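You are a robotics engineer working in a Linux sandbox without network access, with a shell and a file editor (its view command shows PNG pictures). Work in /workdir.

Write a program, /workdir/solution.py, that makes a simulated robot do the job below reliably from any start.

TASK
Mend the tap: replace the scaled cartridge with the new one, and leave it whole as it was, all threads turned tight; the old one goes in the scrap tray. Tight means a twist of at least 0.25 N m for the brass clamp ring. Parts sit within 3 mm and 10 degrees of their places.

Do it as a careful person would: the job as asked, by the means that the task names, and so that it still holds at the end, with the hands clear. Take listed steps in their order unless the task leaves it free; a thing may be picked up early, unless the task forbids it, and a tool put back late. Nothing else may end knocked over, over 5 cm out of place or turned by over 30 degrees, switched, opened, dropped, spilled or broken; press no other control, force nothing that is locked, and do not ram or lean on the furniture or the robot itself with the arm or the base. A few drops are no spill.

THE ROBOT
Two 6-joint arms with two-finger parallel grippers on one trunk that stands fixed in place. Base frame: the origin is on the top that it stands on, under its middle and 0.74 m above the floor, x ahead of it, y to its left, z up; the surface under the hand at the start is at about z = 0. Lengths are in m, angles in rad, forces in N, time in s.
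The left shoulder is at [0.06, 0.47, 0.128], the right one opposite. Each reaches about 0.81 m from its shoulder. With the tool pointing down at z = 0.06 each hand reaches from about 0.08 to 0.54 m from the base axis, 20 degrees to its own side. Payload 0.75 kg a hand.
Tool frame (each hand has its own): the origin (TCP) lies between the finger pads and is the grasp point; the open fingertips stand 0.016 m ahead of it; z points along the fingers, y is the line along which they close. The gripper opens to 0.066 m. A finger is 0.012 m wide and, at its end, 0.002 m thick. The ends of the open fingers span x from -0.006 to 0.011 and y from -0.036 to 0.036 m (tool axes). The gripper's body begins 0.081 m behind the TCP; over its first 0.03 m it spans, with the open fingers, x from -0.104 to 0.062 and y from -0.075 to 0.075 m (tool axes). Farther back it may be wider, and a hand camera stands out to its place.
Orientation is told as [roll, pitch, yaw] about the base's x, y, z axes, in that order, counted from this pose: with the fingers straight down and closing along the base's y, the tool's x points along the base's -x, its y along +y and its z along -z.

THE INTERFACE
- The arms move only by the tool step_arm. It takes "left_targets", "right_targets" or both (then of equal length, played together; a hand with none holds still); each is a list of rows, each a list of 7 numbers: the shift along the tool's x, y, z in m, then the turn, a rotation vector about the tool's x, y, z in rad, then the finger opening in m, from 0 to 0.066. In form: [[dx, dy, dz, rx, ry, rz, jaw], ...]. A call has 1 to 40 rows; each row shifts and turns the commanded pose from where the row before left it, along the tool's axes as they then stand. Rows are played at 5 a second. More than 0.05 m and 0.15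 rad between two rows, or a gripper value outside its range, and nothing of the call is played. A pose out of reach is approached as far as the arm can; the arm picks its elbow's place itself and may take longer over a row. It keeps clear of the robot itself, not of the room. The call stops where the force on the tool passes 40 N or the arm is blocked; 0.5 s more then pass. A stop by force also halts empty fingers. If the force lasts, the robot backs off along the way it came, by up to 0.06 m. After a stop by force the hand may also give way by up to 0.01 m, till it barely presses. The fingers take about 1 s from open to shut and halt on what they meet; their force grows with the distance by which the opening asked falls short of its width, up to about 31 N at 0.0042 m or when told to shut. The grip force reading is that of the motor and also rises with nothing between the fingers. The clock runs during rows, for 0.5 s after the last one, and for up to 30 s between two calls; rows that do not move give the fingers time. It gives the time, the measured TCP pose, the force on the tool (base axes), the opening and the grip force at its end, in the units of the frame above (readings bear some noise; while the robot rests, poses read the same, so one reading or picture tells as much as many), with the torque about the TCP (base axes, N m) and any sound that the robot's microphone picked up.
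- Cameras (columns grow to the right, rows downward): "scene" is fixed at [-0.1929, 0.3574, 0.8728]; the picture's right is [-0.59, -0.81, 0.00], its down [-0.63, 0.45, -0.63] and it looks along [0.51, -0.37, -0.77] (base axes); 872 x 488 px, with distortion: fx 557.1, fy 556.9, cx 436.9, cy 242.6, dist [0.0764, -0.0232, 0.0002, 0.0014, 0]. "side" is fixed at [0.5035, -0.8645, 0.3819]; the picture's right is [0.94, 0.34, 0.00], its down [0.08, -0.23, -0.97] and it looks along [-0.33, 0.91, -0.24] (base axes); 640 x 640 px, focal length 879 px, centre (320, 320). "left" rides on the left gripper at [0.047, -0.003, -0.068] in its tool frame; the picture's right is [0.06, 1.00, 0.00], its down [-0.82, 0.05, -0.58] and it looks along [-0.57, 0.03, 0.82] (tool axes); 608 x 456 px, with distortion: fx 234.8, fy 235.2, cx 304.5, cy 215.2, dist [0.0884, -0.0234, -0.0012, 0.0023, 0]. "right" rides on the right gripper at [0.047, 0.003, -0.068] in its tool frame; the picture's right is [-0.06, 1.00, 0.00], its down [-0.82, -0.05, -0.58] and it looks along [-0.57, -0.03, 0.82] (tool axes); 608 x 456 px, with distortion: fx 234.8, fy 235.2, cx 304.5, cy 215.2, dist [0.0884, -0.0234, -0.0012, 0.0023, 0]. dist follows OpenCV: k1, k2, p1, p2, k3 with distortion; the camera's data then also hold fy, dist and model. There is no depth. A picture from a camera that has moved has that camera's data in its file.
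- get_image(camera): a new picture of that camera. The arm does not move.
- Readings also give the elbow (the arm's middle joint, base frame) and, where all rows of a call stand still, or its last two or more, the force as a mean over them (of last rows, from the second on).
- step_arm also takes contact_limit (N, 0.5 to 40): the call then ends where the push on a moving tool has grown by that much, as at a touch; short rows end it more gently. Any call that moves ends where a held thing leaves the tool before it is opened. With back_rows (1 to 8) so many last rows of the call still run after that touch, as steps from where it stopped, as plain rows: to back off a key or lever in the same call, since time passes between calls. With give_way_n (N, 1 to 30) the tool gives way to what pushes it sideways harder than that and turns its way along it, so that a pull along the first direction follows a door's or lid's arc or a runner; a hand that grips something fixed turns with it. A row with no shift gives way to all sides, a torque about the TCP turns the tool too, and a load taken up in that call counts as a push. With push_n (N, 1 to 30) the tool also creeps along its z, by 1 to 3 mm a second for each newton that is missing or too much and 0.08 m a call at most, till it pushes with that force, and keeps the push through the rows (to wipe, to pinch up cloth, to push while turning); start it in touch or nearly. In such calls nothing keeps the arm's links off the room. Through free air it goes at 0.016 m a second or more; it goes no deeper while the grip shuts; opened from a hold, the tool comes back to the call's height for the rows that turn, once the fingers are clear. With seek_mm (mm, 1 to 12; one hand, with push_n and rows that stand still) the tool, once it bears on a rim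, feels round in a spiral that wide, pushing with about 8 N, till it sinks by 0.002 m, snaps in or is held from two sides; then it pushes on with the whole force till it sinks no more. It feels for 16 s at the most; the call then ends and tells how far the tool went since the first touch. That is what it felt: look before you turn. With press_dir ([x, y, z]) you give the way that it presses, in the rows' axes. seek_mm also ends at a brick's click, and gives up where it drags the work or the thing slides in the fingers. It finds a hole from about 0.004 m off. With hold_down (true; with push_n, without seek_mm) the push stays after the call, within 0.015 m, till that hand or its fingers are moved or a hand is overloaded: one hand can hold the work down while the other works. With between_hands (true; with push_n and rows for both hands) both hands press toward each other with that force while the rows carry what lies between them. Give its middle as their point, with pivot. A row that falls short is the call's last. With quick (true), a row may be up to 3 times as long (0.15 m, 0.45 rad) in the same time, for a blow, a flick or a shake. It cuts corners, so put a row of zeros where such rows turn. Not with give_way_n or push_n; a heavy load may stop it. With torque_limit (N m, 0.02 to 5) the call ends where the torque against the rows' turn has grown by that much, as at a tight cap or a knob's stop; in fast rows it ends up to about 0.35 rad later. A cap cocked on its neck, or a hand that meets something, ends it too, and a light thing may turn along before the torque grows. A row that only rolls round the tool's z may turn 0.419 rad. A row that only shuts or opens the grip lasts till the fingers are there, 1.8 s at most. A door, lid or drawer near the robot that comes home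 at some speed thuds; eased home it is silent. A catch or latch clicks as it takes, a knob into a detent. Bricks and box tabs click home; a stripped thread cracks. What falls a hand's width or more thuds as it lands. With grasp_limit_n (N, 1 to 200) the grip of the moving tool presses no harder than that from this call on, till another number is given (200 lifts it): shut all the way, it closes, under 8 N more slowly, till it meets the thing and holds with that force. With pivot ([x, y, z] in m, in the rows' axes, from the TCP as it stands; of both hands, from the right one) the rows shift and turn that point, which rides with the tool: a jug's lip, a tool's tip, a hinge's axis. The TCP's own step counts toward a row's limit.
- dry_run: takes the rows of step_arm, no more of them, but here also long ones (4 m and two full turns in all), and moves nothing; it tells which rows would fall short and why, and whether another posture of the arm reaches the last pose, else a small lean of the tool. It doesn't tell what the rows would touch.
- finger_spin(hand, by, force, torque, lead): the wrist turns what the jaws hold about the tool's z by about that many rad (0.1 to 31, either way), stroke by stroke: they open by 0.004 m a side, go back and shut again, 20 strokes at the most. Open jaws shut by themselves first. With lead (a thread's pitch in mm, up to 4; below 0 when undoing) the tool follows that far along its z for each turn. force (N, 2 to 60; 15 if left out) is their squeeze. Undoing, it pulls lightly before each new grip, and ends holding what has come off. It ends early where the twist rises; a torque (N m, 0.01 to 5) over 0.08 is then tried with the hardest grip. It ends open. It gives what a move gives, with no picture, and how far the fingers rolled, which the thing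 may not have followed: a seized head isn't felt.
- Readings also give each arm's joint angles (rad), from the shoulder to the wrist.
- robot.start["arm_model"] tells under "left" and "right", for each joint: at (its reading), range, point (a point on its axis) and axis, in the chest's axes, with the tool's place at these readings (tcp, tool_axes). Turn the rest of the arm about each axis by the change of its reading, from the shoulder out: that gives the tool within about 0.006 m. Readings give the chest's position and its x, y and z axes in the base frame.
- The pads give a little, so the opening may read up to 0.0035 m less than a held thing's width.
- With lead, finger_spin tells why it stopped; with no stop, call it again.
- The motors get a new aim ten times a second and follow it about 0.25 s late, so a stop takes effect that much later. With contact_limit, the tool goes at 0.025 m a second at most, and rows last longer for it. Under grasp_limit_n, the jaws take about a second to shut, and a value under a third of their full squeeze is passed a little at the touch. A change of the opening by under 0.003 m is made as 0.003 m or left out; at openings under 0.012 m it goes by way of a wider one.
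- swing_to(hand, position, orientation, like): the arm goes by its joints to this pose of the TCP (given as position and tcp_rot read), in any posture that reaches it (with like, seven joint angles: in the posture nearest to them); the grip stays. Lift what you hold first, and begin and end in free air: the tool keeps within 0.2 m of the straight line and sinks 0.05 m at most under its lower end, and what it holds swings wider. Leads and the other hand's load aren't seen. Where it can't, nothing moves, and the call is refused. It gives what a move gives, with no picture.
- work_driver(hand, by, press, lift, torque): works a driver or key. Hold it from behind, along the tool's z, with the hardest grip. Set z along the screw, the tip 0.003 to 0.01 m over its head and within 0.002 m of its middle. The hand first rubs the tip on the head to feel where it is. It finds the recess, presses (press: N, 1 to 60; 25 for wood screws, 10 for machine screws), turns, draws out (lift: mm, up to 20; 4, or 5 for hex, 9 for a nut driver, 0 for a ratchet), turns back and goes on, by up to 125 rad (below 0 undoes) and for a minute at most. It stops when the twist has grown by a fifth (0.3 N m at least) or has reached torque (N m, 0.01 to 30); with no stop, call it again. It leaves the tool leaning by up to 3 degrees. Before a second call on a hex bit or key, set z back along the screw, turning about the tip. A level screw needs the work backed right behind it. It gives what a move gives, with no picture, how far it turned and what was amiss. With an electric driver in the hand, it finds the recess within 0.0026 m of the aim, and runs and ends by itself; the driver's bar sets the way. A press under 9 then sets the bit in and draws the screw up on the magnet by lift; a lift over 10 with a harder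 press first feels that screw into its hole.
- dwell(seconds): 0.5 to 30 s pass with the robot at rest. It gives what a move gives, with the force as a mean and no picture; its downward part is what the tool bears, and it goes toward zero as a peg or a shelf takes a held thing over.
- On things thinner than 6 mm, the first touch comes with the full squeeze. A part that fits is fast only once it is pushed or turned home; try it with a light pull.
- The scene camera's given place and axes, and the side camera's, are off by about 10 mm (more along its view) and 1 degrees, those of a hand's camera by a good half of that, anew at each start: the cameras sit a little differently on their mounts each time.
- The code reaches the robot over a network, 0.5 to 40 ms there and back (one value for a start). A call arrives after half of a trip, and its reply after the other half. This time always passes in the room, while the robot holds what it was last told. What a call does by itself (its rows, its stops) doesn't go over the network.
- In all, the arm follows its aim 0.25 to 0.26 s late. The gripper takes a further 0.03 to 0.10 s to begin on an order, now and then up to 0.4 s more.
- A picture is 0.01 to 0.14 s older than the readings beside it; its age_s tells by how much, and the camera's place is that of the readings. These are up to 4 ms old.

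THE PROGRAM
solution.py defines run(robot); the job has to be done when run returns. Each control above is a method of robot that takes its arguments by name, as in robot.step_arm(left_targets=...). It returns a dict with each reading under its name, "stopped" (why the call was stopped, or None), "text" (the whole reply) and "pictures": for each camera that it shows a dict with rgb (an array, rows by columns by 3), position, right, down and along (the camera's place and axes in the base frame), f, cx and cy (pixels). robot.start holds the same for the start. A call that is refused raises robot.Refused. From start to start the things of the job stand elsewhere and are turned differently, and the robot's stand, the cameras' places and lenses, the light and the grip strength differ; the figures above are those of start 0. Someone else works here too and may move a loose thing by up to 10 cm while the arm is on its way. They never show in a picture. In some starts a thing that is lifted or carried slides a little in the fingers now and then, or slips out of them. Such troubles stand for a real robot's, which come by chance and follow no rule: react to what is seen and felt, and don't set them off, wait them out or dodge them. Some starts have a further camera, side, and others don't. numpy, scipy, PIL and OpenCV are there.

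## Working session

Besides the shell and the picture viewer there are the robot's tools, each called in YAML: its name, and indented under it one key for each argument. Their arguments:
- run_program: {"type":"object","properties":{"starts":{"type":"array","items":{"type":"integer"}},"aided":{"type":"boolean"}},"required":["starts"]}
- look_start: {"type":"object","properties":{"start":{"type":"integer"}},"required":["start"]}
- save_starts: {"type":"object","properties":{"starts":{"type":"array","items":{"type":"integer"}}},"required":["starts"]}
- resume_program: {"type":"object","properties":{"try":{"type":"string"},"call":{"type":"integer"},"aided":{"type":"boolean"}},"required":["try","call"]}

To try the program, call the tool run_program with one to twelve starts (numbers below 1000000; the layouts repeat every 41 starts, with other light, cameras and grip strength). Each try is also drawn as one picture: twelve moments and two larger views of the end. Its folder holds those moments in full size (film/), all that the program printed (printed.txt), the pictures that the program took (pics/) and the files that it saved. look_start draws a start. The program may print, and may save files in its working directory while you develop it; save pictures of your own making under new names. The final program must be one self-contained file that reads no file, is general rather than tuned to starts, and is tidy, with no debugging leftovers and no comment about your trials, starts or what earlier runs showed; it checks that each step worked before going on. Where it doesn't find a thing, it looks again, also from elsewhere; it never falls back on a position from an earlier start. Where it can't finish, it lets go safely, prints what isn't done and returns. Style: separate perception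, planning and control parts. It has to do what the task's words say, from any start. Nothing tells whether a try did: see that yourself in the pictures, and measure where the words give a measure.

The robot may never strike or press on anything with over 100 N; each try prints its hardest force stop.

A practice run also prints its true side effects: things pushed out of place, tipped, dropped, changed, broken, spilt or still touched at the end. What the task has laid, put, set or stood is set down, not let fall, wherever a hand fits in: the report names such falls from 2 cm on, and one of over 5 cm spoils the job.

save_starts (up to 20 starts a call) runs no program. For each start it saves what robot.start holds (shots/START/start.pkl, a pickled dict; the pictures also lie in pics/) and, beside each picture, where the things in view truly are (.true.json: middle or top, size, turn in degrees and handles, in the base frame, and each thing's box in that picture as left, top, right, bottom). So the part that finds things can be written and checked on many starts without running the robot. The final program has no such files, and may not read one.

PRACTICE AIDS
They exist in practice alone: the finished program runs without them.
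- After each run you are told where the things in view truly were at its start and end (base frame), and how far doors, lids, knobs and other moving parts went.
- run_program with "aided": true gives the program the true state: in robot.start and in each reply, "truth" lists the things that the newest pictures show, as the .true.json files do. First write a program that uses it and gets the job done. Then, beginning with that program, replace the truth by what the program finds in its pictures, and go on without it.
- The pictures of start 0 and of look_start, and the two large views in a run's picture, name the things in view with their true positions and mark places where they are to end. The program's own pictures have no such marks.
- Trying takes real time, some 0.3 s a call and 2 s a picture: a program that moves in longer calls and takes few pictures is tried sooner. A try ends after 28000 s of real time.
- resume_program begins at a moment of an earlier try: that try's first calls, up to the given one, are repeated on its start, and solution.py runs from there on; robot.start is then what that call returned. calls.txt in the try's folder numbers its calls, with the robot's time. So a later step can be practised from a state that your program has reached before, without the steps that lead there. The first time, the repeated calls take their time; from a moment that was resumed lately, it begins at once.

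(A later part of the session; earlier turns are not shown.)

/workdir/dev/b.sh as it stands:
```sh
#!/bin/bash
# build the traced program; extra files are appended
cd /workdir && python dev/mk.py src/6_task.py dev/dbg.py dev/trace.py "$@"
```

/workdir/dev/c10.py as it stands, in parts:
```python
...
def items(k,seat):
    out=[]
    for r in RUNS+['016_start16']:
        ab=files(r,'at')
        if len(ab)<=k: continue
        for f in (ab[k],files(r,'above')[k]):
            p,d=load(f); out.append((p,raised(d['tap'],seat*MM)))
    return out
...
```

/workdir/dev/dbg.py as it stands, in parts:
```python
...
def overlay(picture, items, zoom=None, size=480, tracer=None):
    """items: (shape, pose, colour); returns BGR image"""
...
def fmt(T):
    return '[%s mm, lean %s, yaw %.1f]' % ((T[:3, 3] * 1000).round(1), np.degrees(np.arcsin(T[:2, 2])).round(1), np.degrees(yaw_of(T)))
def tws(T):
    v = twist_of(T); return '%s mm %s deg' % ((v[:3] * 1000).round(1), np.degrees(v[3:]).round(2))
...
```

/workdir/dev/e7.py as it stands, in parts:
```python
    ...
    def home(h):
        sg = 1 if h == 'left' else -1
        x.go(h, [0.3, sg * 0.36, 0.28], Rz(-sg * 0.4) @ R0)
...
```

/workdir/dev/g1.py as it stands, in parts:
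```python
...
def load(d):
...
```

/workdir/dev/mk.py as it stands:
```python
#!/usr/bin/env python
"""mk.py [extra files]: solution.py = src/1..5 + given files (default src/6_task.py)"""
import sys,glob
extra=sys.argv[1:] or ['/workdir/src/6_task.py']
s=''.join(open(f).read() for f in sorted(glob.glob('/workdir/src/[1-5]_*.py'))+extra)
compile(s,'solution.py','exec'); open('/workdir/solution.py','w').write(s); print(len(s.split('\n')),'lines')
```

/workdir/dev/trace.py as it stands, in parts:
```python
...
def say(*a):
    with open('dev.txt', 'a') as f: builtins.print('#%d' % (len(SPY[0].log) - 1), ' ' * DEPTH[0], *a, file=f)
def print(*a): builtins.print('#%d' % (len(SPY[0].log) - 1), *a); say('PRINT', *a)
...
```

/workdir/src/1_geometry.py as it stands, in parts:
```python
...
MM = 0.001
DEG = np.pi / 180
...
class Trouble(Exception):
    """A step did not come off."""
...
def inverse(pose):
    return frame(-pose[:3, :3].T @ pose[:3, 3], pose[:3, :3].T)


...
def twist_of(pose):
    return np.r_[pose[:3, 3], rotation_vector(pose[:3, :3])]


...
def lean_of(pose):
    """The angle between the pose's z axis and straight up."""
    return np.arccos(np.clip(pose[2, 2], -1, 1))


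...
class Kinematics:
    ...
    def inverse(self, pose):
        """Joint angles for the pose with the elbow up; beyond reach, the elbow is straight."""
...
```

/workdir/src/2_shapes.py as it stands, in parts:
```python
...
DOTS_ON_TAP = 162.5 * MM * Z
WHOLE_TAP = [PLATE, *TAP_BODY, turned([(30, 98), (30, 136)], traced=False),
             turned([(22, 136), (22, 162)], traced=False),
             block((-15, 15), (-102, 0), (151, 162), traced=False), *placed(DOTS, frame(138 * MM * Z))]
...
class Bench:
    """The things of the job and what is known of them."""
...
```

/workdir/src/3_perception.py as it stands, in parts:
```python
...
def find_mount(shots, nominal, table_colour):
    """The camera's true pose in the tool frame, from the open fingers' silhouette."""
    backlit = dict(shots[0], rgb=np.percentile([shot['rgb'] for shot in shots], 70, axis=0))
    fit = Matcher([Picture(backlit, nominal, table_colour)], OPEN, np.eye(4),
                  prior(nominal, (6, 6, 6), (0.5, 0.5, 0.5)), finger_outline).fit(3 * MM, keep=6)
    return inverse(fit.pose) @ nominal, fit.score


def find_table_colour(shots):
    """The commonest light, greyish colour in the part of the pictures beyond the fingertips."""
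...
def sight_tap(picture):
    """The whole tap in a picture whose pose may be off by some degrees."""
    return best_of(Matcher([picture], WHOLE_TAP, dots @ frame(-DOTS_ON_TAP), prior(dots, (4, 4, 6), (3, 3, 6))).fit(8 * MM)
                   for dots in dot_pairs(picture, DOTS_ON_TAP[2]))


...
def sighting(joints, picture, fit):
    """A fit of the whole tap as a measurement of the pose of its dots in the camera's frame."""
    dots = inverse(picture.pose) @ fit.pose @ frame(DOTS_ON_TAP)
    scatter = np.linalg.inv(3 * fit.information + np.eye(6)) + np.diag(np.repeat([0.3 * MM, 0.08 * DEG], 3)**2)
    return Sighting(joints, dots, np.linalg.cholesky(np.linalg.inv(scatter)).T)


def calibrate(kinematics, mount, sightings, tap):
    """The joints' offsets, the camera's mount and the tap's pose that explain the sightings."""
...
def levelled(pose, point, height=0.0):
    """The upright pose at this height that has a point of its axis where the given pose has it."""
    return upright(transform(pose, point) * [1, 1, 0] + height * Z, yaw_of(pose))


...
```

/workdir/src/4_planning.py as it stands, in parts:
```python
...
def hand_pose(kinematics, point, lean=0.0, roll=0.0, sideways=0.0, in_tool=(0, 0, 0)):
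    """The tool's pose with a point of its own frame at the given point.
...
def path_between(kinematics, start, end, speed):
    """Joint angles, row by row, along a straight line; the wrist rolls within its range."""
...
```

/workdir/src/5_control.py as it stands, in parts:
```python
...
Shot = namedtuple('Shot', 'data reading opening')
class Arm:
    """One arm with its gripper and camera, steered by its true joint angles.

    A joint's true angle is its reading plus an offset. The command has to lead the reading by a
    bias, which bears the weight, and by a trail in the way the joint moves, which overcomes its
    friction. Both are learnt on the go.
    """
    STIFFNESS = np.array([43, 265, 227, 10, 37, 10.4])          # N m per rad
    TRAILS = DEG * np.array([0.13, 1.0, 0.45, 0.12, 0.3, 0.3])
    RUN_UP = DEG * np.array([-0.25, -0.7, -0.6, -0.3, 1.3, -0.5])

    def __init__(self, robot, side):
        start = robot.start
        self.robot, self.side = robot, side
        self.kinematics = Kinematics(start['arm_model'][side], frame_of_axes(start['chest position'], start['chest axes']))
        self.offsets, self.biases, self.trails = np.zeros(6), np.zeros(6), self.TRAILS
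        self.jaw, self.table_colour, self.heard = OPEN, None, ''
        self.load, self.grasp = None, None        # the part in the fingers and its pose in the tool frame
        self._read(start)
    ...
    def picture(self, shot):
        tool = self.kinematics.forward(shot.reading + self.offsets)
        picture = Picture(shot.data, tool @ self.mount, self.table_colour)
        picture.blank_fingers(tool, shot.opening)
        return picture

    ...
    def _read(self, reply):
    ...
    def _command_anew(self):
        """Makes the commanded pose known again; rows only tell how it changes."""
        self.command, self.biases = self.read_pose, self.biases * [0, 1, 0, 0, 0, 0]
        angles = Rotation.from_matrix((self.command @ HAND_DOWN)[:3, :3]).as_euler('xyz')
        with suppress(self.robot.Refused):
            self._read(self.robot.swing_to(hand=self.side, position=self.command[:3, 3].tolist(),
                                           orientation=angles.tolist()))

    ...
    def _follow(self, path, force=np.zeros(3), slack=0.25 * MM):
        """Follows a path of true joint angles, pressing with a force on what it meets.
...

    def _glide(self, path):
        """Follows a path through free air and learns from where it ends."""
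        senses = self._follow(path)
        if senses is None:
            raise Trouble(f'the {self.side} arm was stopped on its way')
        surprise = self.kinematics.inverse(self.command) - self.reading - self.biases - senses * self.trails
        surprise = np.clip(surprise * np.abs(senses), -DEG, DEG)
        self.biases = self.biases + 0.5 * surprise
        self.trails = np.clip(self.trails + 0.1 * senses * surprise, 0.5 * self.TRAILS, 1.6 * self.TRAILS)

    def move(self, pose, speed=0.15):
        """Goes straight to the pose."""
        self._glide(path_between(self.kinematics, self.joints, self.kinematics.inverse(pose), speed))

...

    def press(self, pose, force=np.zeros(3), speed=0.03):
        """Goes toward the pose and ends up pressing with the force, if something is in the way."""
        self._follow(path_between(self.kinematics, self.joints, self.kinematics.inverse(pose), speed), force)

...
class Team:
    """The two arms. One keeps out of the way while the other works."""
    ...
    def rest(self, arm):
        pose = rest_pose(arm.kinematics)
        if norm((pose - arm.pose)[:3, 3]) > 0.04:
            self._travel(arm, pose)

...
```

```bash
cd /workdir && cat $(ls -d runs/* | tail -1)/dev.txt | cut -c1-170
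```

```text
#19  tiny 1 0.3 [0.1 0.1 0.2 0.2 0.5 0.6 1.6 1.7 1.7 3.1 3.2 3.2] [ 0.2  -2.32  0.02 -0.13 -0.26  0.14]
#33  tiny 1 -0.3 [-0.1 -0.3 -0.5 -0.7 -1.9 -2.6 -2.6 -3.9 -4.  -4.8 -4.8 -4.9] [-0.05 -2.11 -0.52  0.02  0.24 -0.05]
#47  tiny 0 0.3 [0.3 0.3 0.7 0.8 0.8 1.1 1.  1.6 1.8 3.  3.  3.2] [ 0.07 -2.44 -0.06 -0.   -0.21 -0.17]
#61  tiny 1 1.0 [-0.1 -0.1 -0.1  1.4  2.1  3.7  5.5  5.7  7.4  7.6  9.3 10.3] [ 0.15 -0.57 -0.25 -0.02 -0.16  0.19]
#75  tiny 1 -1.0 [ -1.   -1.9  -2.   -3.8  -4.7  -5.7  -7.   -9.4 -10.1 -10.2 -11.  -12. ] [-0.3  -1.91 -0.37  0.08  0.06 -0.29]
#78  settle [0.25, -0.05, 0.22] -2.5 [0.4 0.2 2.2] [ 0.06 -0.28  0.14] lead [-0.05 -0.58  0.31  0.24 -0.35 -0.15] trail [0.13 1.03 0.37 0.12 0.2  0.19]
#79  settle [0.25, -0.05, 0.22] -2.5 [ 0.1 -0.5  3. ] [ 0.17 -0.39 -0.37] lead [-0.01 -0.84  0.29  0.3  -0.4   0.33] trail [0.13 1.   0.36 0.13 0.2  0.23]
#80  settle [0.25, -0.05, 0.22] -2.5 [-0.9 -0.5 -0.5] [-0.17  0.52  0.26] lead [ 0.11 -0.56  0.19  0.08  0.11  0.02] trail [0.14 1.02 0.34 0.12 0.15 0.22]
#81  settle [0.25, -0.05, 0.22] -2.5 [ 0.9  0.1 -0.5] [ 0.11  0.01 -0.26] lead [ 0.08 -0.51  0.18  0.06 -0.21  0.34] trail [0.15 1.03 0.34 0.11 0.16 0.24]
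#82  settle [0.25, -0.05, 0.22] -2.5 [1.4 0.8 0.4] [ 0.11 -0.22  0.26] lead [-0.06 -0.45 -0.03  0.15 -0.29 -0.14] trail [0.13 1.04 0.31 0.11 0.18 0.2 ]
#83  settle [0.25, -0.05, 0.22] -2.5 [ 0.1 -1.  -1. ] [-0.29  0.29 -0.14] lead [ 0.09 -0.21 -0.18  0.19  0.12  0.25] trail [0.14 1.07 0.29 0.12 0.15 0.23]
#84  settle [0.25, -0.05, 0.22] -2.5 [ 0.2 -2.7  1.9] [ 0.11 -0.22 -0.14] lead [ 0.36 -0.48 -0.2   0.21 -0.01  0.61] trail [0.17 1.05 0.28 0.12 0.15 0.27]
#86  settle [0.25, -0.05, 0.22] 1.0 [ 1.2  0.3 -4.3] [ 0.52 -0.23  0.09] lead [ 0.06 -0.03 -0.27  0.28  0.03  0.18] trail [0.15 1.07 0.26 0.13 0.15 0.29]
#87  settle [0.25, -0.05, 0.22] 1.0 [ 1.  -1.  -0.5] [-0.28  0.    0.2 ] lead [ 0.29 -0.28 -0.12  0.09 -0.34  0.22] trail [0.17 1.07 0.27 0.12 0.18 0.29]
#88  settle [0.25, -0.05, 0.22] 1.0 [-1.3  2.2 -2.3] [ 0.17 -0.23 -0.31] lead [-0.01 -0.45  0.54  0.05 -0.47  0.32] trail [0.15 1.06 0.34 0.11 0.21 0.29]
#89  settle [0.25, -0.05, 0.22] 1.0 [ 0.4  1.4 -1.1] [0.12 0.12 0.2 ] lead [-0.15 -0.3   0.35  0.25 -0.5  -0.14] trail [0.12 1.07 0.35 0.12 0.22 0.25]
#90  settle [0.25, -0.05, 0.22] 1.0 [ 0.6 -1.3  0.8] [0.  0.  0.2] lead [ 0.12 -0.18 -0.07  0.18 -0.21  0.  ] trail [0.14 1.08 0.31 0.12 0.2  0.25]
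#91  settle [0.25, -0.05, 0.22] 1.0 [1.2 2.2 1.1] [-0.11  0.29 -0.08] lead [-0.3  -0.14 -0.28  0.36 -0.3  -0.23] trail [0.11 1.09 0.27 0.14 0.2  0.23]
#92  settle [0.25, -0.05, 0.22] 1.0 [-0.9 -0.8  4. ] [-0.4   0.29 -0.14] lead [-0.07 -0.72 -0.08  0.31 -0.32  0.11] trail [0.12 1.04 0.28 0.14 0.2  0.25]
#94  settle [0.32, 0.0, 0.19] -2.5 [-0.7 -1.4 -3.1] [-0.29  0.29  0.06] lead [ 0.12 -1.23  1.35  0.21 -1.08  0.24] trail [0.1  0.93 0.32 0.12 0.19 0.28]
#95  settle [0.32, 0.0, 0.19] -2.5 [-0.2  0.8 -2.2] [-0.4   0.41  0.06] lead [-0.05 -0.61  0.39  0.27 -0.34  0.05] trail [0.09 0.98 0.27 0.13 0.15 0.27]
#96  settle [0.32, 0.0, 0.19] -2.5 [ 0.4  1.  -2.1] [-0.23  0.24 -0.06] lead [-0.14 -0.41  0.26  0.29 -0.33  0.05] trail [0.07 1.03 0.23 0.13 0.15 0.26]
#97  settle [0.32, 0.0, 0.19] -2.5 [1.5 0.2 0.7] [ 0.11 -0.28 -0.06] lead [-0.14 -0.32 -0.2   0.35 -0.41  0.09] trail [0.07 1.05 0.22 0.14 0.15 0.26]
#98  settle [0.32, 0.0, 0.19] -2.5 [-1.4 -2.2  0.5] [-0.    0.35  0.05] lead [ 0.18 -0.65  0.42  0.11 -0.26  0.28] trail [0.1  1.03 0.26 0.12 0.15 0.28]
#99  settle [0.32, 0.0, 0.19] -2.5 [-1.6  1.8  3. ] [ 0.17 -0.28  0.23] lead [-0.15 -1.73  1.87  0.23 -1.1  -0.23] trail [0.08 0.93 0.36 0.13 0.23 0.24]
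#100  settle [0.32, 0.0, 0.19] -2.5 [-1.1  0.7  4.4] [ 0.11 -0.22  0.11] lead [-0.17 -1.64  0.91  0.26 -0.6  -0.26] trail [0.07 0.88 0.36 0.13 0.21 0.22]
#102  settle [0.32, 0.0, 0.19] 1.0 [-1.3 -1.3 -7. ] [ 0.69 -0.17  0.17] lead [-0.03 -2.74  3.98  0.48 -2.45 -0.05] trail [0.07 0.71 0.36 0.15 0.25 0.17]
#103  settle [0.32, 0.0, 0.19] 1.0 [-1.9 -0.5 -1.2] [ 0.52 -0.29 -0.29] lead [-0.01 -2.59  2.38  0.42 -1.49  0.31] trail [0.08 0.7  0.41 0.16 0.23 0.21]
#104  settle [0.32, 0.0, 0.19] 1.0 [ 1.2 -0.8 -8.7] [ 0.69 -0.4   0.17] lead [ 0.05 -1.86  2.65  0.44 -1.93  0.09] trail [0.08 0.77 0.45 0.16 0.26 0.2 ]
#105  settle [0.32, 0.0, 0.19] 1.0 [ 0.3  0.2 -2.5] [ 0.   -0.4   0.17] lead [ 0.13 -2.01  2.74  0.07 -1.97 -0.04] trail [0.1  0.78 0.48 0.13 0.28 0.18]
#106  settle [0.32, 0.0, 0.19] 1.0 [-2.3  1.7  0.8] [ 0.52 -0.17 -0.12] lead [-0.13 -2.21  2.74  0.35 -1.34 -0.04] trail [0.07 0.76 0.49 0.14 0.22 0.18]
#107  settle [0.32, 0.0, 0.19] 1.0 [ 0.8  0.3 10. ] [-0.97  0.57 -0.11] lead [-0.05 -2.36  1.09  0.25 -0.89  0.08] trail [0.07 0.74 0.39 0.14 0.16 0.19]
#108  settle [0.32, 0.0, 0.19] 1.0 [ 1.1  0.9 -6.1] [ 0.52 -0.11 -0.06] lead [-0.21 -1.76  2.35  0.46 -1.43 -0.  ] trail [0.06 0.79 0.42 0.15 0.18 0.18]
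#110  settle [0.2, -0.25, 0.15] -2.5 [ 5.4  1.6 -0.2] [-0.52  0.41  0.11] lead [-0.83 -0.12  0.4   0.51 -0.36 -0.97] trail [0.06 0.79 0.22 0.16 0.15 0.15]
#111  settle [0.2, -0.25, 0.15] -2.5 [ 3.  -1.1 -1.5] [-0.12  0.41  0.06] lead [-0.29 -0.07  0.56  0.28 -0.58 -0.31] trail [0.1  0.88 0.22 0.15 0.15 0.18]
#112  settle [0.2, -0.25, 0.15] -2.5 [ 2.4 -0.8  0.5] [0.11 0.01 0.17] lead [-0.19 -0.07  0.38  0.25 -0.59 -0.35] trail [0.12 0.92 0.22 0.14 0.15 0.19]
#113  settle [0.2, -0.25, 0.15] -2.5 [-0.3 -0.1  0.3] [-0.11  0.12 -0.35] lead [-0.29 -0.22  0.54  0.32 -0.37 -0.06] trail [0.12 0.92 0.22 0.14 0.15 0.22]
#114  settle [0.2, -0.25, 0.15] -2.5 [ 0.4 -1.4  0.1] [-0.   -0.11  0.11] lead [-0.05 -0.24  0.57  0.38 -0.55 -0.08] trail [0.14 0.92 0.23 0.15 0.16 0.23]
#115  settle [0.2, -0.25, 0.15] -2.5 [ 0.2 -0.2  0.5] [-0.23  0.01  0.05] lead [-0.26 -0.16  0.41  0.55 -0.3  -0.35] trail [0.13 0.92 0.22 0.17 0.15 0.21]
#116  settle [0.2, -0.25, 0.15] -2.5 [-0.8  0.5  1.5] [-0.   -0.17  0.05] lead [-0.43 -0.55  0.51  0.58 -0.22 -0.55] trail [0.11 0.89 0.23 0.18 0.15 0.18]
#118  settle [0.2, -0.25, 0.15] 1.0 [-1.4  0.9  0.8] [ 0.   -0.11  0.17] lead [-0.37 -0.54  0.65  0.43 -0.18 -0.61] trail [0.08 0.82 0.24 0.17 0.15 0.15]
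#119  settle [0.2, -0.25, 0.15] 1.0 [-0.7  1.1 -0.1] [-0.28  0.    0.05] lead [-0.43 -0.73  0.91  0.31 -0.53 -0.6 ] trail [0.07 0.79 0.27 0.15 0.17 0.15]
#120  settle [0.2, -0.25, 0.15] 1.0 [-0.3  0.1  0.4] [-0.11  0.    0.05] lead [-0.35 -0.76  0.85  0.31 -0.44 -0.54] trail [0.07 0.77 0.27 0.15 0.17 0.15]
#121  settle [0.2, -0.25, 0.15] 1.0 [ 0.  -0.9  0.1] [ 0.23  0.12 -0.  ] lead [-0.32 -0.63  0.74  0.56 -0.3  -0.56] trail [0.07 0.78 0.26 0.17 0.16 0.15]
#122  settle [0.2, -0.25, 0.15] 1.0 [1.2 1.3 1.6] [ 0.12 -0.11 -0.12] lead [-0.58 -0.42  0.24  0.43  0.09 -0.67] trail [0.06 0.8  0.22 0.17 0.15 0.15]
#123  settle [0.2, -0.25, 0.15] 1.0 [1.  0.  0.1] [-0.11  0.   -0.12] lead [-0.41 -0.41  0.35  0.38 -0.21 -0.42] trail [0.07 0.82 0.22 0.16 0.16 0.17]
#124  settle [0.2, -0.25, 0.15] 1.0 [ 1.  -0.6 -0.3] [ 0.12  0.12 -0.  ] lead [-0.41 -0.23  0.26  0.57 -0.23 -0.51] trail [0.07 0.84 0.22 0.17 0.16 0.17]
```

```bash
cd /workdir && cat > dev/h1.py <<'EOF'


def _run(robot):
    bench = Bench(); team = Team(robot, bench); arm = team.arms[1]; K = arm.kinematics
    team.rest(team.arms[0]); home = hand_pose(K, np.array([0.25, -0.1, 0.18]))
    def rows(v, n): return [[*(np.array(v) / n).tolist(), 0.066]] * n
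    z = [[0] * 6 + [0.066]]
    tests = {'up5': rows([0, 0, -.005, 0, 0, 0], 1) + rows([0, 0, .005, 0, 0, 0], 1) + z,
             'up30': rows([0, 0, -.03, 0, 0, 0], 1) + rows([0, 0, .03, 0, 0, 0], 1) + z,
             'up30/6': rows([0, 0, -.03, 0, 0, 0], 6) + rows([0, 0, .03, 0, 0, 0], 6) + z,
             'up30/19': rows([0, 0, -.03, 0, 0, 0], 19) + rows([0, 0, .03, 0, 0, 0], 19) + z,
             'diag': rows([.02, .02, -.03, 0, 0, 0], 3) + rows([-.02, -.02, .03, 0, 0, 0], 3) + z,
             'diag slow end': rows([.02, .02, -.03, 0, 0, 0], 3) + rows([-.016, -.016, .024, 0, 0, 0], 2) + rows([-.004, -.004, .006, 0, 0, 0], 4) + z,
             'diag dwell': rows([.02, .02, -.03, 0, 0, 0], 3) + rows([-.02, -.02, .03, 0, 0, 0], 3) + z * 8,
             'roll': rows([0, 0, 0, 0, 0, .8], 2) + rows([0, 0, 0, 0, 0, -.8], 2) + z}
    for name, R in tests.items():
        arm._command_anew(); arm.move(home); P = []; F = []
        for k in range(12):
            r = arm._read(robot.step_arm(right_targets=R)); P.append((inverse(home) @ arm.pose)[:3, 3] * 1000); F.append(r['right_ft_force'] @ home[:3, 0])
        say(name); [say('  ', np.round(v, 1)) for v in np.array(P).T]; say('   F', np.round(F))
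EOF
dev/b.sh dev/h1.py
```

```text
1846 lines
```

run_program:
  starts: [8]
  aided: true

```text
start 8: the program ran to its end; ended at 297 s after 116 calls; force stops 0; side effects: none; picture: runs/022_start8/film.png
truly, at the start (base frame, m): spare basin tap middle [0.306, -0.019, 0.055], turned -38.0 degrees; new cartridge middle [0.349, 0.225, 0.042], turned -112.0 degrees; chrome dome middle [0.318, -0.003, 0.117], turned -38.0 degrees; chrome lever middle [0.294, -0.034, 0.15], turned -38.0 degrees; scrap top [0.301, -0.346, 0.004], turned -58.0 degrees; tap leaflet middle [0.559, -0.036, 0.133], turned -86.0 degrees; scrap tray middle [0.301, -0.346, 0.018], turned -58.0 degrees; cartridge board middle [0.337, 0.284, 0.004], turned -108.0 degrees; blue shorts middle [0.539, -0.399, 0.033], its own corners (two of the hem, then the upper outer ends) [[0.493, -0.389, 0.001], [0.502, -0.519, 0.001], [0.607, -0.517, 0.006], [0.632, -0.369, 0.002]], the middle of its top edge [0.559, -0.475, 0.001], 18% lying open
truly, at the end (base frame, m): spare basin tap middle [0.306, -0.019, 0.055], turned -38.0 degrees; new cartridge middle [0.349, 0.225, 0.042], turned -112.0 degrees; chrome dome middle [0.318, -0.003, 0.117], turned -38.0 degrees; chrome lever middle [0.294, -0.034, 0.15], turned -38.0 degrees; scrap top [0.301, -0.346, 0.004], turned -58.0 degrees; scrap tray middle [0.301, -0.346, 0.018], turned -58.0 degrees; tap leaflet middle [0.559, -0.036, 0.133], turned -86.0 degrees; cartridge board middle [0.337, 0.284, 0.004], turned -108.0 degrees; iron middle [0.14, 0.77, 0.215], turned 70.0 degrees; blue shorts middle [0.539, -0.399, 0.033], its own corners (two of the hem, then the upper outer ends) [[0.493, -0.389, 0.001],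 [0.502, -0.519, 0.001], [0.607, -0.517, 0.006], [0.632, -0.369, 0.002]], the middle of its top edge [0.559, -0.475, 0.001], 18% lying open
truly, parts that move: iron heat dial turns from 0 (shut) to 270 (open) degrees: 0 at the start, 0 to 0 on the way, 0 at the end
```

```bash
cd /workdir && cat $(ls -d runs/* | tail -1)/dev.txt | cut -c1-170
```

```text
#18  up5
#18     [ 1.4  2.1  1.9  2.   1.7  1.7  1.8  1.  -0.1  0.6  1.4  1. ]
#18     [-1.3  0.2  0.3  0.3  0.3  0.4  0.4  0.5  0.7  0.5  1.   1.3]
#18     [10.8 12.8 13.  13.3 12.5 12.6 12.7 11.6 11.1 13.5 13.5 13.4]
#18     F [ 0. -4.  0.  2.  1.  2.  7.  8. -1. -5.  6. -5.]
#32  up30
#32     [-2.  -1.  -0.7  0.7 -0.2 -0.6 -0.6 -0.3  1.  -0.3 -0.5 -2.7]
#32     [ 1.1  0.9  0.9 -0.5  0.   0.1  1.   0.4 -1.5 -3.1 -3.6 -3.7]
#32     [ 0.9  2.4 -0.8  3.4  1.  -1.7 -2.4 -0.1 -0.8 -2.9 -1.9 -7.1]
#32     F [-14. -15. -16. -15. -12. -13. -13. -12. -14. -12. -11.  -7.]
#46  up30/6
#46     [1.7 1.1 1.6 1.6 2.  1.4 1.8 2.5 3.1 1.8 2.2 1.9]
#46     [0.7 0.9 0.9 1.  0.7 0.9 1.  1.  1.  0.8 0.8 0.5]
#46     [ 0.2 -2.8 -3.2 -3.3 -2.  -3.6 -2.6 -3.4 -3.3 -4.1 -3.8 -5.3]
#46     F [-13. -11. -11. -11. -12.  -9. -10. -11. -11.  -9.  -9.  -9.]
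#60  up30/19
#60     [ 0.6  0.5 -0.   0.3  0.8 -1.5 -0.1  0.6 -0.   0.1 -0.3  0.1]
#60     [-0.8 -1.3 -1.6 -1.2 -1.2 -1.5 -1.4 -1.  -1.1 -1.2 -1.5 -1.5]
#60     [-0.2 -0.3 -0.9  0.5  3.2 -0.8  2.   3.   2.7  2.1  0.9  1.8]
#60     F [-3. -4. -3. -6. -5. -2. -5. -7. -6. -4. -5. -2.]
#74  diag
#74     [4.7 5.8 6.9 5.8 6.5 5.3 6.2 5.2 4.6 5.  4.8 4.4]
#74     [4.  3.5 1.  3.3 1.1 2.5 2.2 2.  2.4 2.4 3.5 1.1]
#74     [-11.7 -11.6  -7.4  -7.   -8.6 -10.   -9.1  -9.1 -11.1  -9.2 -11.5  -8.6]
#74     F [ 3. -0.  7.  9. 12.  3.  9. 15. -1.  9.  0.  9.]
#88  diag slow end
#88     [ 0.5 -0.1 -0.3  0.3 -0.4  0.2  1.   0.6  1.   1.4  0.6  0.4]
#88     [ 0.4  0.4  0.  -0.3  1.7  1.3  0.9  0.9  1.2  1.4  2.3  1.8]
#88     [ 1.8  1.2 -0.2  0.3  0.8  0.1  2.  -0.1  1.9  0.7  0.5  0.4]
#88     F [14. 10.  3.  6.  4.  4. 12.  4.  9. 10.  5.  3.]
#102  diag dwell
#102     [3.3 3.1 2.1 3.1 3.4 2.1 3.5 3.9 3.1 3.2 3.2 3.7]
#102     [ 1.4  1.8  1.   1.8 -0.5  1.2  1.5  0.7 -0.5 -0.2  2.1 -0.4]
#102     [-14.3 -15.1 -13.3 -15.7 -14.9 -13.9 -14.6 -14.3 -15.  -14.  -15.2 -14.4]
#102     F [12.  6.  6.  1.  8.  3.  8.  9.  4.  8.  1.  5.]
#116  roll
#116     [-0.5 -0.2 -0.1 -0.2 -0.2 -0.8 -0.7 -0.6 -0.4 -0.3  0.1  0.1]
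#116     [ 0.3  0.3  0.4  0.7  0.2  0.1  0.   0.1  0.2  0.3  0.2 -0.3]
#116     [3.9 4.6 4.7 4.8 4.9 5.1 5.5 5.7 5.8 6.  6.3 5.4]
#116     F [ 4.  3.  8.  5.  4. -4.  5.  3.  3. -5. -0.  6.]
```

```bash
cd /workdir && for s in 8 15; do echo == $s; awk '/ fit new/{p=1} p' runs/019_start$s/dev.txt | grep -v "press F=0 z\|roll\|pinch" | cut -c1-150 | sed 's/| true.*//' ; done | head -150
```

```text
== 8
#299  fit new cartridge t=441
#299   _slide_on new cartridge t=441
#299    _study new cartridge t=441
#313      study new cartridge 0.52 moved [-2.6 -3.6  1.7] yaw 95.5 tilt 5.8 lean 0.0 yaw -112.1 
#317     refit_thing new cartridge 0.48 moved [-0.1 -0.2  0.1] yaw 0.3 tilt 0.4 lean 0.4 yaw -111.8 
#323     refit_thing new cartridge 0.43 moved [ 0.2  0.2 -0.1] yaw 1.0 tilt 0.5 lean 0.6 yaw -110.8 
#330     refit_held new cartridge 0.39 moved [ 0.  -0.2  0.2] yaw 0.5 tilt 0.2 lean 5.0 yaw -38.5 
#330     refit_tap tap 0.59 moved [-0.1 -0.1 -0.7] yaw 1.1 tilt 0.5 lean 0.6 yaw -37.8 
#336     press F=-0 in tap [[ 1.2 -1.  27.9] mm, lean [-0.2  0.1], yaw 0.2] w 0.0333 Fz 7.0
#337     press F=-0 in tap [[ 1.5 -1.3 24.8] mm, lean [-0.3  0.2], yaw 0.0] w 0.0333 Fz 6.6
#338     press F=-0 in tap [[ 1.5 -1.3 21.4] mm, lean [-0.2  0.2], yaw -0.1] w 0.0333 Fz 6.7
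#339     press F=-0 in tap [[ 1.6 -1.5 17.3] mm, lean [-0.2  0.2], yaw -0.2] w 0.0333 Fz 7.1
#340    press F=-0 in tap [[ 1.5 -1.  11.8] mm, lean [-0.1  0.1], yaw -0.2] w 0.0333 Fz 5.9
#341    press F=-0 in tap [[ 1.  -0.7  6.4] mm, lean [-0.1  0.1], yaw -0.2] w 0.0333 Fz 5.0
#342    press F=-0 in tap [[ 1.4 -1.1  2.1] mm, lean [-0.1  0.2], yaw -0.1] w 0.0333 Fz 4.8
#343    press F=-0 in tap [[ 1.7 -1.2  0. ] mm, lean [-0.4  0.2], yaw -0.2] w 0.0333 Fz 5.8
#344    press F=-0 in tap [[ 1.7 -1.3  0.1] mm, lean [-0.4  0.3], yaw -0.2] w 0.0333 Fz 4.7
#345    press F=-4 in tap [[ 1.7 -1.2  0.2] mm, lean [-0.4  0.3], yaw -0.2] w 0.0333 Fz 6.9
#346    press F=-8 in tap [[ 1.6 -1.1  0.2] mm, lean [-0.5  0.3], yaw -0.1] w 0.0333 Fz 17.1
#347    press F=-12 in tap [[ 1.4 -0.7  0.1] mm, lean [-0.5  0.2], yaw -0.0] w 0.0333 Fz 13.7
#348    press F=-16 in tap [[ 1.4 -0.8 -0.1] mm, lean [-0.5  0.2], yaw 0.1] w 0.0333 Fz 18.4
#349    press F=-20 in tap [[ 1.4 -0.8 -0.3] mm, lean [-0.5  0.2], yaw 0.2] w 0.0333 Fz 21.6
#349   _leave_on_tap left t=507
#354     refit_tap tap 0.48 moved [-0.5 -0.6  0.3] yaw -0.0 tilt 0.5 lean 0.2 yaw -37.8 
#354  fit_ring t=512
#354   _slide_on clamp ring t=512
#360     refit_thing clamp ring 0.63 moved [0.  0.2 0.1] yaw -0.3 tilt 0.1 lean 0.5 yaw -60.4 
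#362     refit_thing clamp ring 0.53 moved [ 0.4 -0.5 -0.5] yaw -0.2 tilt 0.1 lean 0.4 yaw -60.6 
#372     refit_held clamp ring 0.60 moved [ 0.4 -0.  -0.1] yaw 0.1 tilt 0.5 lean 12.3 yaw -37.8 
#372     refit_tap tap 0.69 moved [-0.7  1.3  0.2] yaw -0.9 tilt 0.4 lean 0.2 yaw -38.8 
#378     press F=-0 in tap [[-0.   0.2 10.8] mm, lean [-0.2  0.1], yaw -0.1] w 0.0492 Fz 3.9
#379     press F=-0 in tap [[0.8 0.9 6.4] mm, lean [-0.2 -0.2], yaw -0.2] w 0.0492 Fz 2.6
#380    press F=-0 in tap [[1.3 0.8 5.1] mm, lean [-0.1 -0.3], yaw -0.1] w 0.0492 Fz 5.7
#381    press F=-0 in tap [[1.5 1.  5. ] mm, lean [-0.  -0.7], yaw -0.1] w 0.0492 Fz 0.1
#381   _leave_on_tap right t=547
#386     refit_tap tap 0.62 moved [ 0.8 -0.5  0.3] yaw -0.3 tilt 0.2 lean 0.2 yaw -39.0 
#386   _screw_down t=551
#389     refit_tap tap 0.55 moved [0.  0.7 0.2] yaw 0.2 tilt 0.5 lean 0.3 yaw -38.8 
#396     refit_tap tap 0.49 moved [ 0.3 -0.  -0.4] yaw -0.0 tilt 0.0 lean 0.3 yaw -38.8 
#400     press F=-3 z 125.6 w 0.0485 Fz 7.6
#415     press F=-3 z 123.9 w 0.0488 Fz -5.3
#430     press F=-3 z 123.8 w 0.0496 Fz 4.9
#445     press F=-3 z 125.3 w 0.05 Fz 0.2
#446     STOP step_arm stopped in row 26 (right hand): the torque grew by the amount asked; the commanded pose is []
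#447    _tighten right t=679
#468  PRINT Trouble: the clamp ring does not get tight.
#470  fit_ring t=701
#470   _screw_down t=701
#474     refit_tap tap 0.48 moved [-0.2 -0.3  0.4] yaw -0.0 tilt 0.1 lean 0.3 yaw -38.8 
#480     refit_tap tap 0.38 moved [ 0.  -0.2  0.1] yaw -0.2 tilt 0.2 lean 0.5 yaw -39.0 
#489     press F=-3 z 123.1 w 0.0485 Fz 6.6
#490     STOP step_arm stopped in row 3 (right hand): the torque grew by the amount asked; the commanded pose is  []
#491    _tighten right t=726
#494      STOP step_arm  ['right hand out of reach, approached as far as the arm can: row 1 (row 1: joint 6 at its end (1 is at the shoulder); short b
#510  PRINT Trouble: the clamp ring does not get tight.
#512  fit_ring t=749
#512   _screw_down t=749
#515     refit_tap tap 0.46 moved [-0.5  0.3 -0.2] yaw 0.2 tilt 0.1 lean 0.4 yaw -38.8 
#522     refit_tap tap 0.40 moved [ 0.4 -0.2  0.1] yaw -0.1 tilt 0.1 lean 0.5 yaw -38.9 
#531     press F=-3 z 123.9 w 0.0485 Fz 2.1
#532     STOP step_arm stopped in row 3 (right hand): the torque grew by the amount asked; the commanded pose is  []
#533    _tighten right t=774
#536      STOP step_arm  ['right hand out of reach, approached as far as the arm can: row 1 (row 1: joint 6 at its end (1 is at the shoulder); short b
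#549  fit dome t=794
#549   _slide_on dome t=794
#553     refit_thing dome 0.35 moved [ 0.7 -0.1 -1.8] yaw 0.1 tilt 0.6 lean 0.9 yaw -30.5 
#560     refit_thing dome 0.32 moved [-0.   0.   2.6] yaw 0.1 tilt 0.4 lean 0.9 yaw -30.3 
#567     refit_held dome 0.64 moved [-0.5 -1.9  0.9] yaw 0.4 tilt 0.7 lean 11.8 yaw -38.5 
#567     refit_tap tap 0.57 moved [-0.5 -0.2 -0.4] yaw 0.1 tilt 0.5 lean 0.1 yaw -38.8 
#575     press F=-0 in tap [[-0.1  0.1 25.6] mm, lean [-0.   0.3], yaw -0.2] w 0.0544 Fz 6.2
#576     press F=-0 in tap [[-0.2  0.6 22.3] mm, lean [0.  0.1], yaw 0.3] w 0.0544 Fz 5.0
#577     press F=-0 in tap [[ 0.1  0.  18.2] mm, lean [0. 0.], yaw -0.1] w 0.0544 Fz 5.4
#578     press F=-0 in tap [[-0.2  0.6 13.6] mm, lean [-0.  -0.1], yaw 0.1] w 0.0544 Fz 3.4
#579     press F=-0 in tap [[ 0.9  0.9 10.8] mm, lean [-0.2 -0.2], yaw 0.0] w 0.0544 Fz 4.6
#580     press F=-0 in tap [[-0.1  0.7  8.4] mm, lean [-0.  -0.2], yaw 0.0] w 0.0544 Fz 4.0
#581     press F=-0 in tap [[0.1 0.3 6. ] mm, lean [ 0.1 -0.1], yaw 0.0] w 0.0544 Fz 4.9
#582    press F=-0 in tap [[0.3 0.6 1.9] mm, lean [-0.1 -0.1], yaw -0.0] w 0.0544 Fz 5.2
#583    press F=-0 in tap [[0.7 0.4 1.2] mm, lean [ 0.3 -0.3], yaw 0.1] w 0.0544 Fz 0.9
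#584    HEARD snap
#584    press F=-4 in tap [[ 0.8  0.8 -0.2] mm, lean [ 0.  -0.7], yaw -0.1] w 0.0544 Fz 11.4
#584   _leave_on_tap right t=831
#589     refit_tap tap 0.57 moved [0.5 0.  0.4] yaw -0.2 tilt 0.2 lean 0.1 yaw -39.0 
#589  fit lever t=835
#589   _slide_on lever t=835
#592     refit_thing lever 0.53 moved [ 0.2 -0.4  0. ] yaw -0.2 tilt 0.7 lean 11.8 yaw -150.6 
#596     refit_thing lever 0.45 moved [ 0.3 -0.   0.7] yaw -1.8 tilt 0.2 lean 11.9 yaw -152.4 
#608     refit_held lever 0.48 moved [-1.2 -0.2  0.8] yaw -0.8 tilt 0.7 lean 1.1 yaw -39.5 
#608     refit_tap tap 0.59 moved [-0.2  0.2 -0.4] yaw -0.0 tilt 0.3 lean 0.2 yaw -39.1 
#615     press F=-0 in tap [[-1.5 -0.2 14.6] mm, lean [ 0.1 -0.1], yaw 0.0] w 0.0392 Fz 5.0
#616     press F=-0 in tap [[-0.2  0.4 11.2] mm, lean [-0.1 -0.2], yaw -0.3] w 0.0392 Fz 4.8
#617     press F=-0 in tap [[0.  0.6 8. ] mm, lean [-0.1 -0.2], yaw -0.3] w 0.0392 Fz 4.6
#618     press F=-0 in tap [[0.1 0.7 6.2] mm, lean [-0.1 -0.2], yaw -0.3] w 0.0392 Fz 5.3
#619    press F=-0 in tap [[0.1 0.3 3.3] mm, lean [-0.1 -0.3], yaw -0.3] w 0.0392 Fz 3.7
#620    press F=-0 in tap [[0.3 0.8 2.4] mm, lean [ 0.1 -0.7], yaw -0.4] w 0.0392 Fz 10.5
#621    press F=-4 in tap [[0.4 0.6 2.5] mm, lean [ 0.2 -0.7], yaw -0.3] w 0.0392 Fz 1.5
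#622    press F=-8 in tap [[0.4 0.4 2.3] mm, lean [-0.1 -0.5], yaw -0.1] w 0.0392 Fz 12.8
#623    HEARD snap
#623    press F=-12 in tap [[0.5 0.9 1.1] mm, lean [ 0.1 -1. ], yaw 0.0] w 0.0389 Fz 23.5
#623   _leave_on_tap right t=873
#628     refit_tap tap 0.58 moved [-0.   0.2 -0.1] yaw 0.1 tilt 0.2 lean 0.2 yaw -39.0 
#631  PRINT The tap is mended.
== 15
#310  fit new cartridge t=526
#310   _slide_on new cartridge t=526
#310    _study new cartridge t=526
#323      study new cartridge 0.53 moved [3.2 0.4 0.8] yaw -29.3 tilt 1.3 lean 13.6 yaw 12.0 
#327     refit_thing new cartridge 0.50 moved [-0.6  0.4 -0.5] yaw 1.2 tilt 0.5 lean 14.0 yaw 13.2 
#329     refit_thing new cartridge 0.39 moved [0.8 0.5 0.2] yaw 1.2 tilt 0.3 lean 14.3 yaw 14.4 
#335     refit_held new cartridge 0.42 moved [-0.2  0.3  0. ] yaw 0.6 tilt 0.2 lean 11.6 yaw -70.6 
#335     refit_tap tap 0.60 moved [ 0.2 -1.7 -0.6] yaw 0.7 tilt 0.4 lean 0.4 yaw -70.5 
#341     press F=-0 in tap [[ 0.4 -0.6 25.9] mm, lean [ 0.  -0.1], yaw -0.3] w 0.0335 Fz 6.5
#342     press F=-0 in tap [[ 0.7 -0.3 24.5] mm, lean [-0.4  0. ], yaw -0.0] w 0.0335 Fz 7.8
#343     press F=-0 in tap [[ 0.7 -0.2 22.6] mm, lean [-0.4  0. ], yaw -0.0] w 0.0335 Fz 1.9
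#344     press F=-0 in tap [[ 0.7 -0.1 21.4] mm, lean [-0.3 -0. ], yaw -0.0] w 0.0335 Fz 6.4
#345     press F=-0 in tap [[ 0.8  0.4 19.3] mm, lean [-0.3 -0.1], yaw -0.0] w 0.0335 Fz 5.6
#346     press F=-0 in tap [[ 0.7  0.6 16.9] mm, lean [-0.2 -0.2], yaw -0.0] w 0.0335 Fz 6.1
#347    press F=-0 in tap [[ 1.   0.2 12.5] mm, lean [-0.1 -0.2], yaw -0.0] w 0.0335 Fz 1.8
#348    press F=-0 in tap [[ 0.7  0.3 10.1] mm, lean [-0.2 -0.1], yaw -0.0] w 0.0335 Fz 6.0
#349    press F=-0 in tap [[0.7 0.3 9.6] mm, lean [-0.2 -0.1], yaw -0.0] w 0.0335 Fz 3.1
#350    press F=-4 in tap [[0.8 0.5 5.5] mm, lean [-0.2 -0.1], yaw -0.0] w 0.0335 Fz 6.0
#351    press F=-4 in tap [[0.7 0.4 0.4] mm, lean [-0.1 -0.1], yaw 0.1] w 0.0335 Fz 5.1
#352    press F=-4 in tap [[0.8 0.4 0.3] mm, lean [-0.4 -0.1], yaw 0.1] w 0.0335 Fz 8.9
#353    press F=-8 in tap [[1.  0.8 0.3] mm, lean [-0.6 -0.1], yaw 0.1] w 0.0335 Fz 11.1
#354    press F=-12 in tap [[0.9 0.8 0.3] mm, lean [-0.5 -0.1], yaw 0.1] w 0.0335 Fz 6.2
#355    press F=-16 in tap [[0.9 0.9 0.2] mm, lean [-0.5 -0.1], yaw 0.1] w 0.0335 Fz 17.4
#356    press F=-20 in tap [[0.9 0.9 0.1] mm, lean [-0.5 -0.1], yaw -0.0] w 0.0335 Fz 13.1
#356   _leave_on_tap left t=587
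#361     refit_tap tap 0.51 moved [ 0.1 -0.   0.3] yaw 0.2 tilt 0.2 lean 0.2 yaw -70.3 
#361  fit_ring t=592
#361   _slide_on clamp ring t=592
#367     refit_thing clamp ring 0.59 moved [-0.2  0.1  0.1] yaw -0.2 tilt 0.1 lean 0.1 yaw -150.2 
#374     refit_thing clamp ring 0.50 moved [-1.3 -0.4  2.1] yaw 0.2 tilt 0.6 lean 0.7 yaw -150.0 
#384     refit_held clamp ring 0.59 moved [ 0.2  0.1 -0.1] yaw 0.3 tilt 0.3 lean 0.3 yaw -70.2 
#384     refit_tap tap 0.68 moved [-0.6  1.7 -0. ] yaw -0.7 tilt 0.0 lean 0.1 yaw -71.1 
#392     press F=-0 in tap [[ 0.2  0.  12.7] mm, lean [-0.2 -0. ], yaw -0.4] w 0.05 Fz 5.9
#393     press F=-0 in tap [[1.  0.4 8.4] mm, lean [-0.  0.], yaw 0.1] w 0.05 Fz 5.5
#394     press F=-0 in tap [[1.2 0.2 6.3] mm, lean [-0.  0.], yaw 0.0] w 0.05 Fz 5.9
#395    press F=-0 in tap [[1.5 0.  5. ] mm, lean [-0.2 -0. ], yaw -0.0] w 0.05 Fz 15.2
#396    press F=-0 in tap [[1.5 0.1 5. ] mm, lean [ 0.  -0.2], yaw -0.0] w 0.05 Fz 18.2
#396   _leave_on_tap right t=634
#401     refit_tap tap 0.60 moved [ 0.3 -0.3  0.4] yaw -0.2 tilt 0.1 lean 0.1 yaw -71.3 
#401   _screw_down t=639
#403     refit_tap tap 0.67 moved [-0.2  0.3  0. ] yaw -0.1 tilt 0.3 lean 0.4 yaw -71.3 
#410     refit_tap tap 0.61 moved [ 0.3  0.  -0.1] yaw -0.2 tilt 0.1 lean 0.4 yaw -71.5 
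#419     press F=-3 z 126.9 w 0.0497 Fz 11.4
#433     press F=-3 z 125.3 w 0.05 Fz 13.2
#446     press F=-3 z 123.9 w 0.0493 Fz 16.0
#459     press F=-3 z 122.3 w 0.049 Fz 11.4
#460     STOP step_arm stopped in row 23 (right hand): the torque grew by the amount asked; the commanded pose is []
```

```bash
cd /workdir && python - <<'EOF'
s=open('src/5_control.py').read()
old=s[s.index("    def _glide(self, path):"):s.index("    def press(self, pose")]
new='''    def move(self, pose, speed=0.15, **options):
        """Goes straight to the pose through free air, and learns from where it ends."""
        start = self.joints
        senses = self._follow(path_between(self.kinematics, start, self.kinematics.inverse(pose), speed), **options)
        if senses is None:
            raise Trouble(f'the {self.side} arm was stopped on its way')
        surprise = self.kinematics.inverse(self.command) - self.reading - self.biases - senses * self.trails
        surprise = np.clip(surprise * np.abs(senses), -DEG, DEG)
        self.biases = self.biases + 0.45 * surprise
        growth = 0.1 * senses * surprise * (np.abs(self.joints - start) > DEG)
        self.trails = np.clip(self.trails + growth, 0.6 * self.TRAILS, 1.5 * self.TRAILS)

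    def settle(self, pose, within=0.8 * MM, tries=5):
        """Goes to the pose through free air and corrects till it is there; its height matters less."""
        for _ in range(tries):
            miss = twist_of(inverse(pose) @ self.pose)[3:] * 0.05, (self.pose - pose)[:3, 3] * [1, 1, 0.4]
            if max(map(norm, miss)) < within:
                return
            self.move(pose, 0.08, slack=0.6 * within)

'''
s=s.replace(old,new)
s=s.replace("""    RUN_UP = DEG * np.array([-0.25, -0.7, -0.6, -0.3, 1.3, -0.5])
""","")
open('src/5_control.py','w').write(s)
EOF
grep -n "calib\|PRINT" runs/019_start3/dev.txt | head -20 | cut -c1-150; grep -n "calib\|PRINT" runs/019_start15/dev.txt | head -5 | cut -c1-150
cat > dev/off.py <<'EOF'
"""offline helpers: exec after choosing nothing; gives the program's names plus shots_of(run)"""
import glob, pickle, sys, time
exec(''.join(open(f).read() for f in sorted(glob.glob('/workdir/src/[1-5]_*.py')) + ['/workdir/dev/dbg.py']))
class Dummy:
    class Refused(Exception): pass
    def __init__(s, start): s.start = start
    def swing_to(s, **k): raise s.Refused()
def opened(run):
    L = pickle.load(open(f'/workdir/runs/{run}/log.pkl', 'rb')); robot = Dummy(L[0][2]); arms = {s: Arm(robot, s) for s in ('left', 'right')}; shots = {}
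    last = L[0][2]
    for i, (n, a, r) in enumerate(L):
        if isinstance(r, str): continue
        if n == 'get_image':
            arm = arms[a['camera']]; arm._read(last); shots[i] = (arm, Shot(r['pictures'][arm.side], arm.reading, arm.opening), r.get('truth'))
        elif 'left_position' in r: last = r
    return L, arms, shots
EOF
cat > dev/i1.py <<'EOF'
exec(open('/workdir/dev/off.py').read())
L, arms, shots = opened(sys.argv[1]); idx = sorted(shots); a,b=map(int,sys.argv[2].split('-'))
for arm in arms.values():
    S = [shots[i][1].data for i in idx[:12] if shots[i][0] is arm]
    arm.table_colour = find_table_colour(S); m, sc = find_mount(S, arm.mount, arm.table_colour); print(arm.side, sc, tws(inverse(arm.mount) @ m)); arm.mount = m
print([t for t in shots[idx[0]][2] or [] if 'tap' in t['name']][:1], [(t['name'],t['centre'],t['yaw']) for t in L[0][2]['truth'] if 'basin' in t['name'] or 'dome' in t['name']])
ims = []; sight=[]
for i in idx:
    if not a<=i<=b: continue
    arm, shot, _ = shots[i]; p = arm.picture(shot); f = sight_tap(p)
    print(i, arm.side, '%.2f' % f.score, fmt(levelled(f.pose, DOTS_ON_TAP)), np.degrees(lean_of(f.pose)).round(1))
    if i>idx[11]:
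        ims.append(overlay(p, [(WHOLE_TAP, f.pose, (0, 0, 255))]))
        if f.score>0.5 and arm.side=='left': sight.append(sighting(shot.reading,p,f)); last=f
if sight:
    o,m,t,n=calibrate(arms['left'].kinematics,arms['left'].mount,sight,levelled(last.pose,DOTS_ON_TAP)); print(len(sight),n,np.degrees(o),fmt(t))
ims=[cv2.resize(i,None,fx=0.8,fy=0.8) for i in ims[:12]]
while len(ims) % 4: ims.append(0 * ims[0])
cv2.imwrite('pics/i1.png', np.vstack([np.hstack(ims[k:k + 4]) for k in range(0, len(ims), 4)]))
EOF
python dev/i1.py 019_start3 0-62
```

```text
1:#59  PRINT Trouble: the left arm could not be calibrated.
2:#109  PRINT Trouble: the left arm could not be calibrated.
3:#159  PRINT Trouble: the left arm could not be calibrated.
4:#211  PRINT Trouble: the left arm could not be calibrated.
5:#258  calibrated left [-0.  -0.   0.   1.9 -2.   2.2] 7 views | true@258 [0.22, 0.049, 0.055] d=[ 2 -3  0] yaw -114.0 tilt 0
6:#276  calibrated right [ 0.  -0.2  0.   2.4  1.3  1.4] 7 views | true@276 [0.22, 0.049, 0.055] d=[-12   5   0] yaw -114.0 tilt 0
107:#462  PRINT Trouble: the scaled cartridge slipped out of the fingers.
131:#530  PRINT Trouble: the left arm was stopped on its way.
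139:#536  PRINT Trouble: the left arm was stopped on its way.
146:#540  PRINT Trouble: the left arm was stopped on its way.
153:#544  PRINT Trouble: the left arm was stopped on its way.
160:#547  PRINT Trouble: the left arm was stopped on its way.
161:#549  PRINT Not done: fit the new cartridge; screw the clamp ring tight; fit the dome; fit the lever.
1:#52  PRINT Trouble: the left arm could not be calibrated.
2:#97  calibrated left [ 0.  -0.  -0.5 -0.2 -1.1 -3.3] 7 views | true@97 [0.198, -0.061, 0.055] d=[4 0 0] yaw -69.0 tilt 0
3:#115  calibrated right [-0.  -0.3 -0.2  2.4  1.9 -0.7] 7 views | true@115 [0.198, -0.061, 0.055] d=[-12   4   0] yaw -69.0 tilt 0
184:#482  PRINT Trouble: the clamp ring does not get tight.
244:#588  PRINT The tap is mended.
left 0.9225958221636482 [-6.6  3.9 -0.2] mm [ 0.32 -0.03  0.32] deg
right 0.9387525582706663 [-0.8 -4.8 -0.2] mm [ 0.26  0.18 -0.13] deg
[{'name': 'spare basin tap', 'centre': [0.22, 0.049, 0.055], 'size': [0.16, 0.19, 0.11], 'yaw': -114.0, 'tilt': 0, 'foot_top_z': [0.0, 0.11]}] [('spare basin tap', [0.22, 0.049, 0.055], -114.0), ('chrome dome', [0.238, 0.041, 0.117], -114.0)]
9 left 0.13 [[188.4 382.5   0. ] mm, lean [0. 0.], yaw -99.6] 2.6
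11 left 0.17 [[208.6 363.2   0. ] mm, lean [0. 0.], yaw 127.6] 5.2
13 left 0.56 [[223.6  76.4   0. ] mm, lean [0. 0.], yaw -118.1] 2.8
16 left 0.82 [[241.3  55.4   0. ] mm, lean [0. 0.], yaw -116.7] 2.4
19 left 0.78 [[241.5  64.6   0. ] mm, lean [0. 0.], yaw -117.5] 1.9
21 left 0.40 [[514.1  74.6   0. ] mm, lean [0. 0.], yaw 174.0] 4.6
26 right 0.14 [[ 294.8 -284.5    0. ] mm, lean [0. 0.], yaw 114.5] 5.0
28 right 0.10 [[ 394.8 -387.9    0. ] mm, lean [0. 0.], yaw -42.6] 0.4
31 right 0.18 [[ 318.8 -289.3    0. ] mm, lean [0. 0.], yaw 68.1] 7.8
34 right 0.87 [[242.1  46.9   0. ] mm, lean [0. 0.], yaw -113.3] 2.5
36 right 0.11 [[ 319.8 -210.3    0. ] mm, lean [0. 0.], yaw 127.4] 1.4
38 right 0.15 [[ 274.5 -255.4    0. ] mm, lean [0. 0.], yaw -93.8] 1.1
43 left 0.78 [[245.8  48.8   0. ] mm, lean [0. 0.], yaw -116.8] 2.6
45 left 0.56 [[246.  49.   0.] mm, lean [0. 0.], yaw -117.6] 0.9
47 left 0.14 [[276.4 -79.    0. ] mm, lean [0. 0.], yaw -47.1] 5.0
49 left 0.81 [[244.6  50.8   0. ] mm, lean [0. 0.], yaw -116.7] 2.9
51 left 0.82 [[240.8  51.2   0. ] mm, lean [0. 0.], yaw -117.7] 2.5
53 left 0.79 [[243.2  50.4   0. ] mm, lean [0. 0.], yaw -116.6] 2.8
55 left 0.16 [[187.  213.2   0. ] mm, lean [0. 0.], yaw 63.1] 4.8
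57 left 0.12 [[272.7 -85.6   0. ] mm, lean [0. 0.], yaw 44.5] 1.0
59 left 0.65 [[241.6  53.    0. ] mm, lean [0. 0.], yaw -118.3] 0.9
6 4 [ 0.0022  0.0063 -0.0255  1.9291 -1.9394  2.1789] [[240.   37.8   0. ] mm, lean [0. 0.], yaw -114.8]
```

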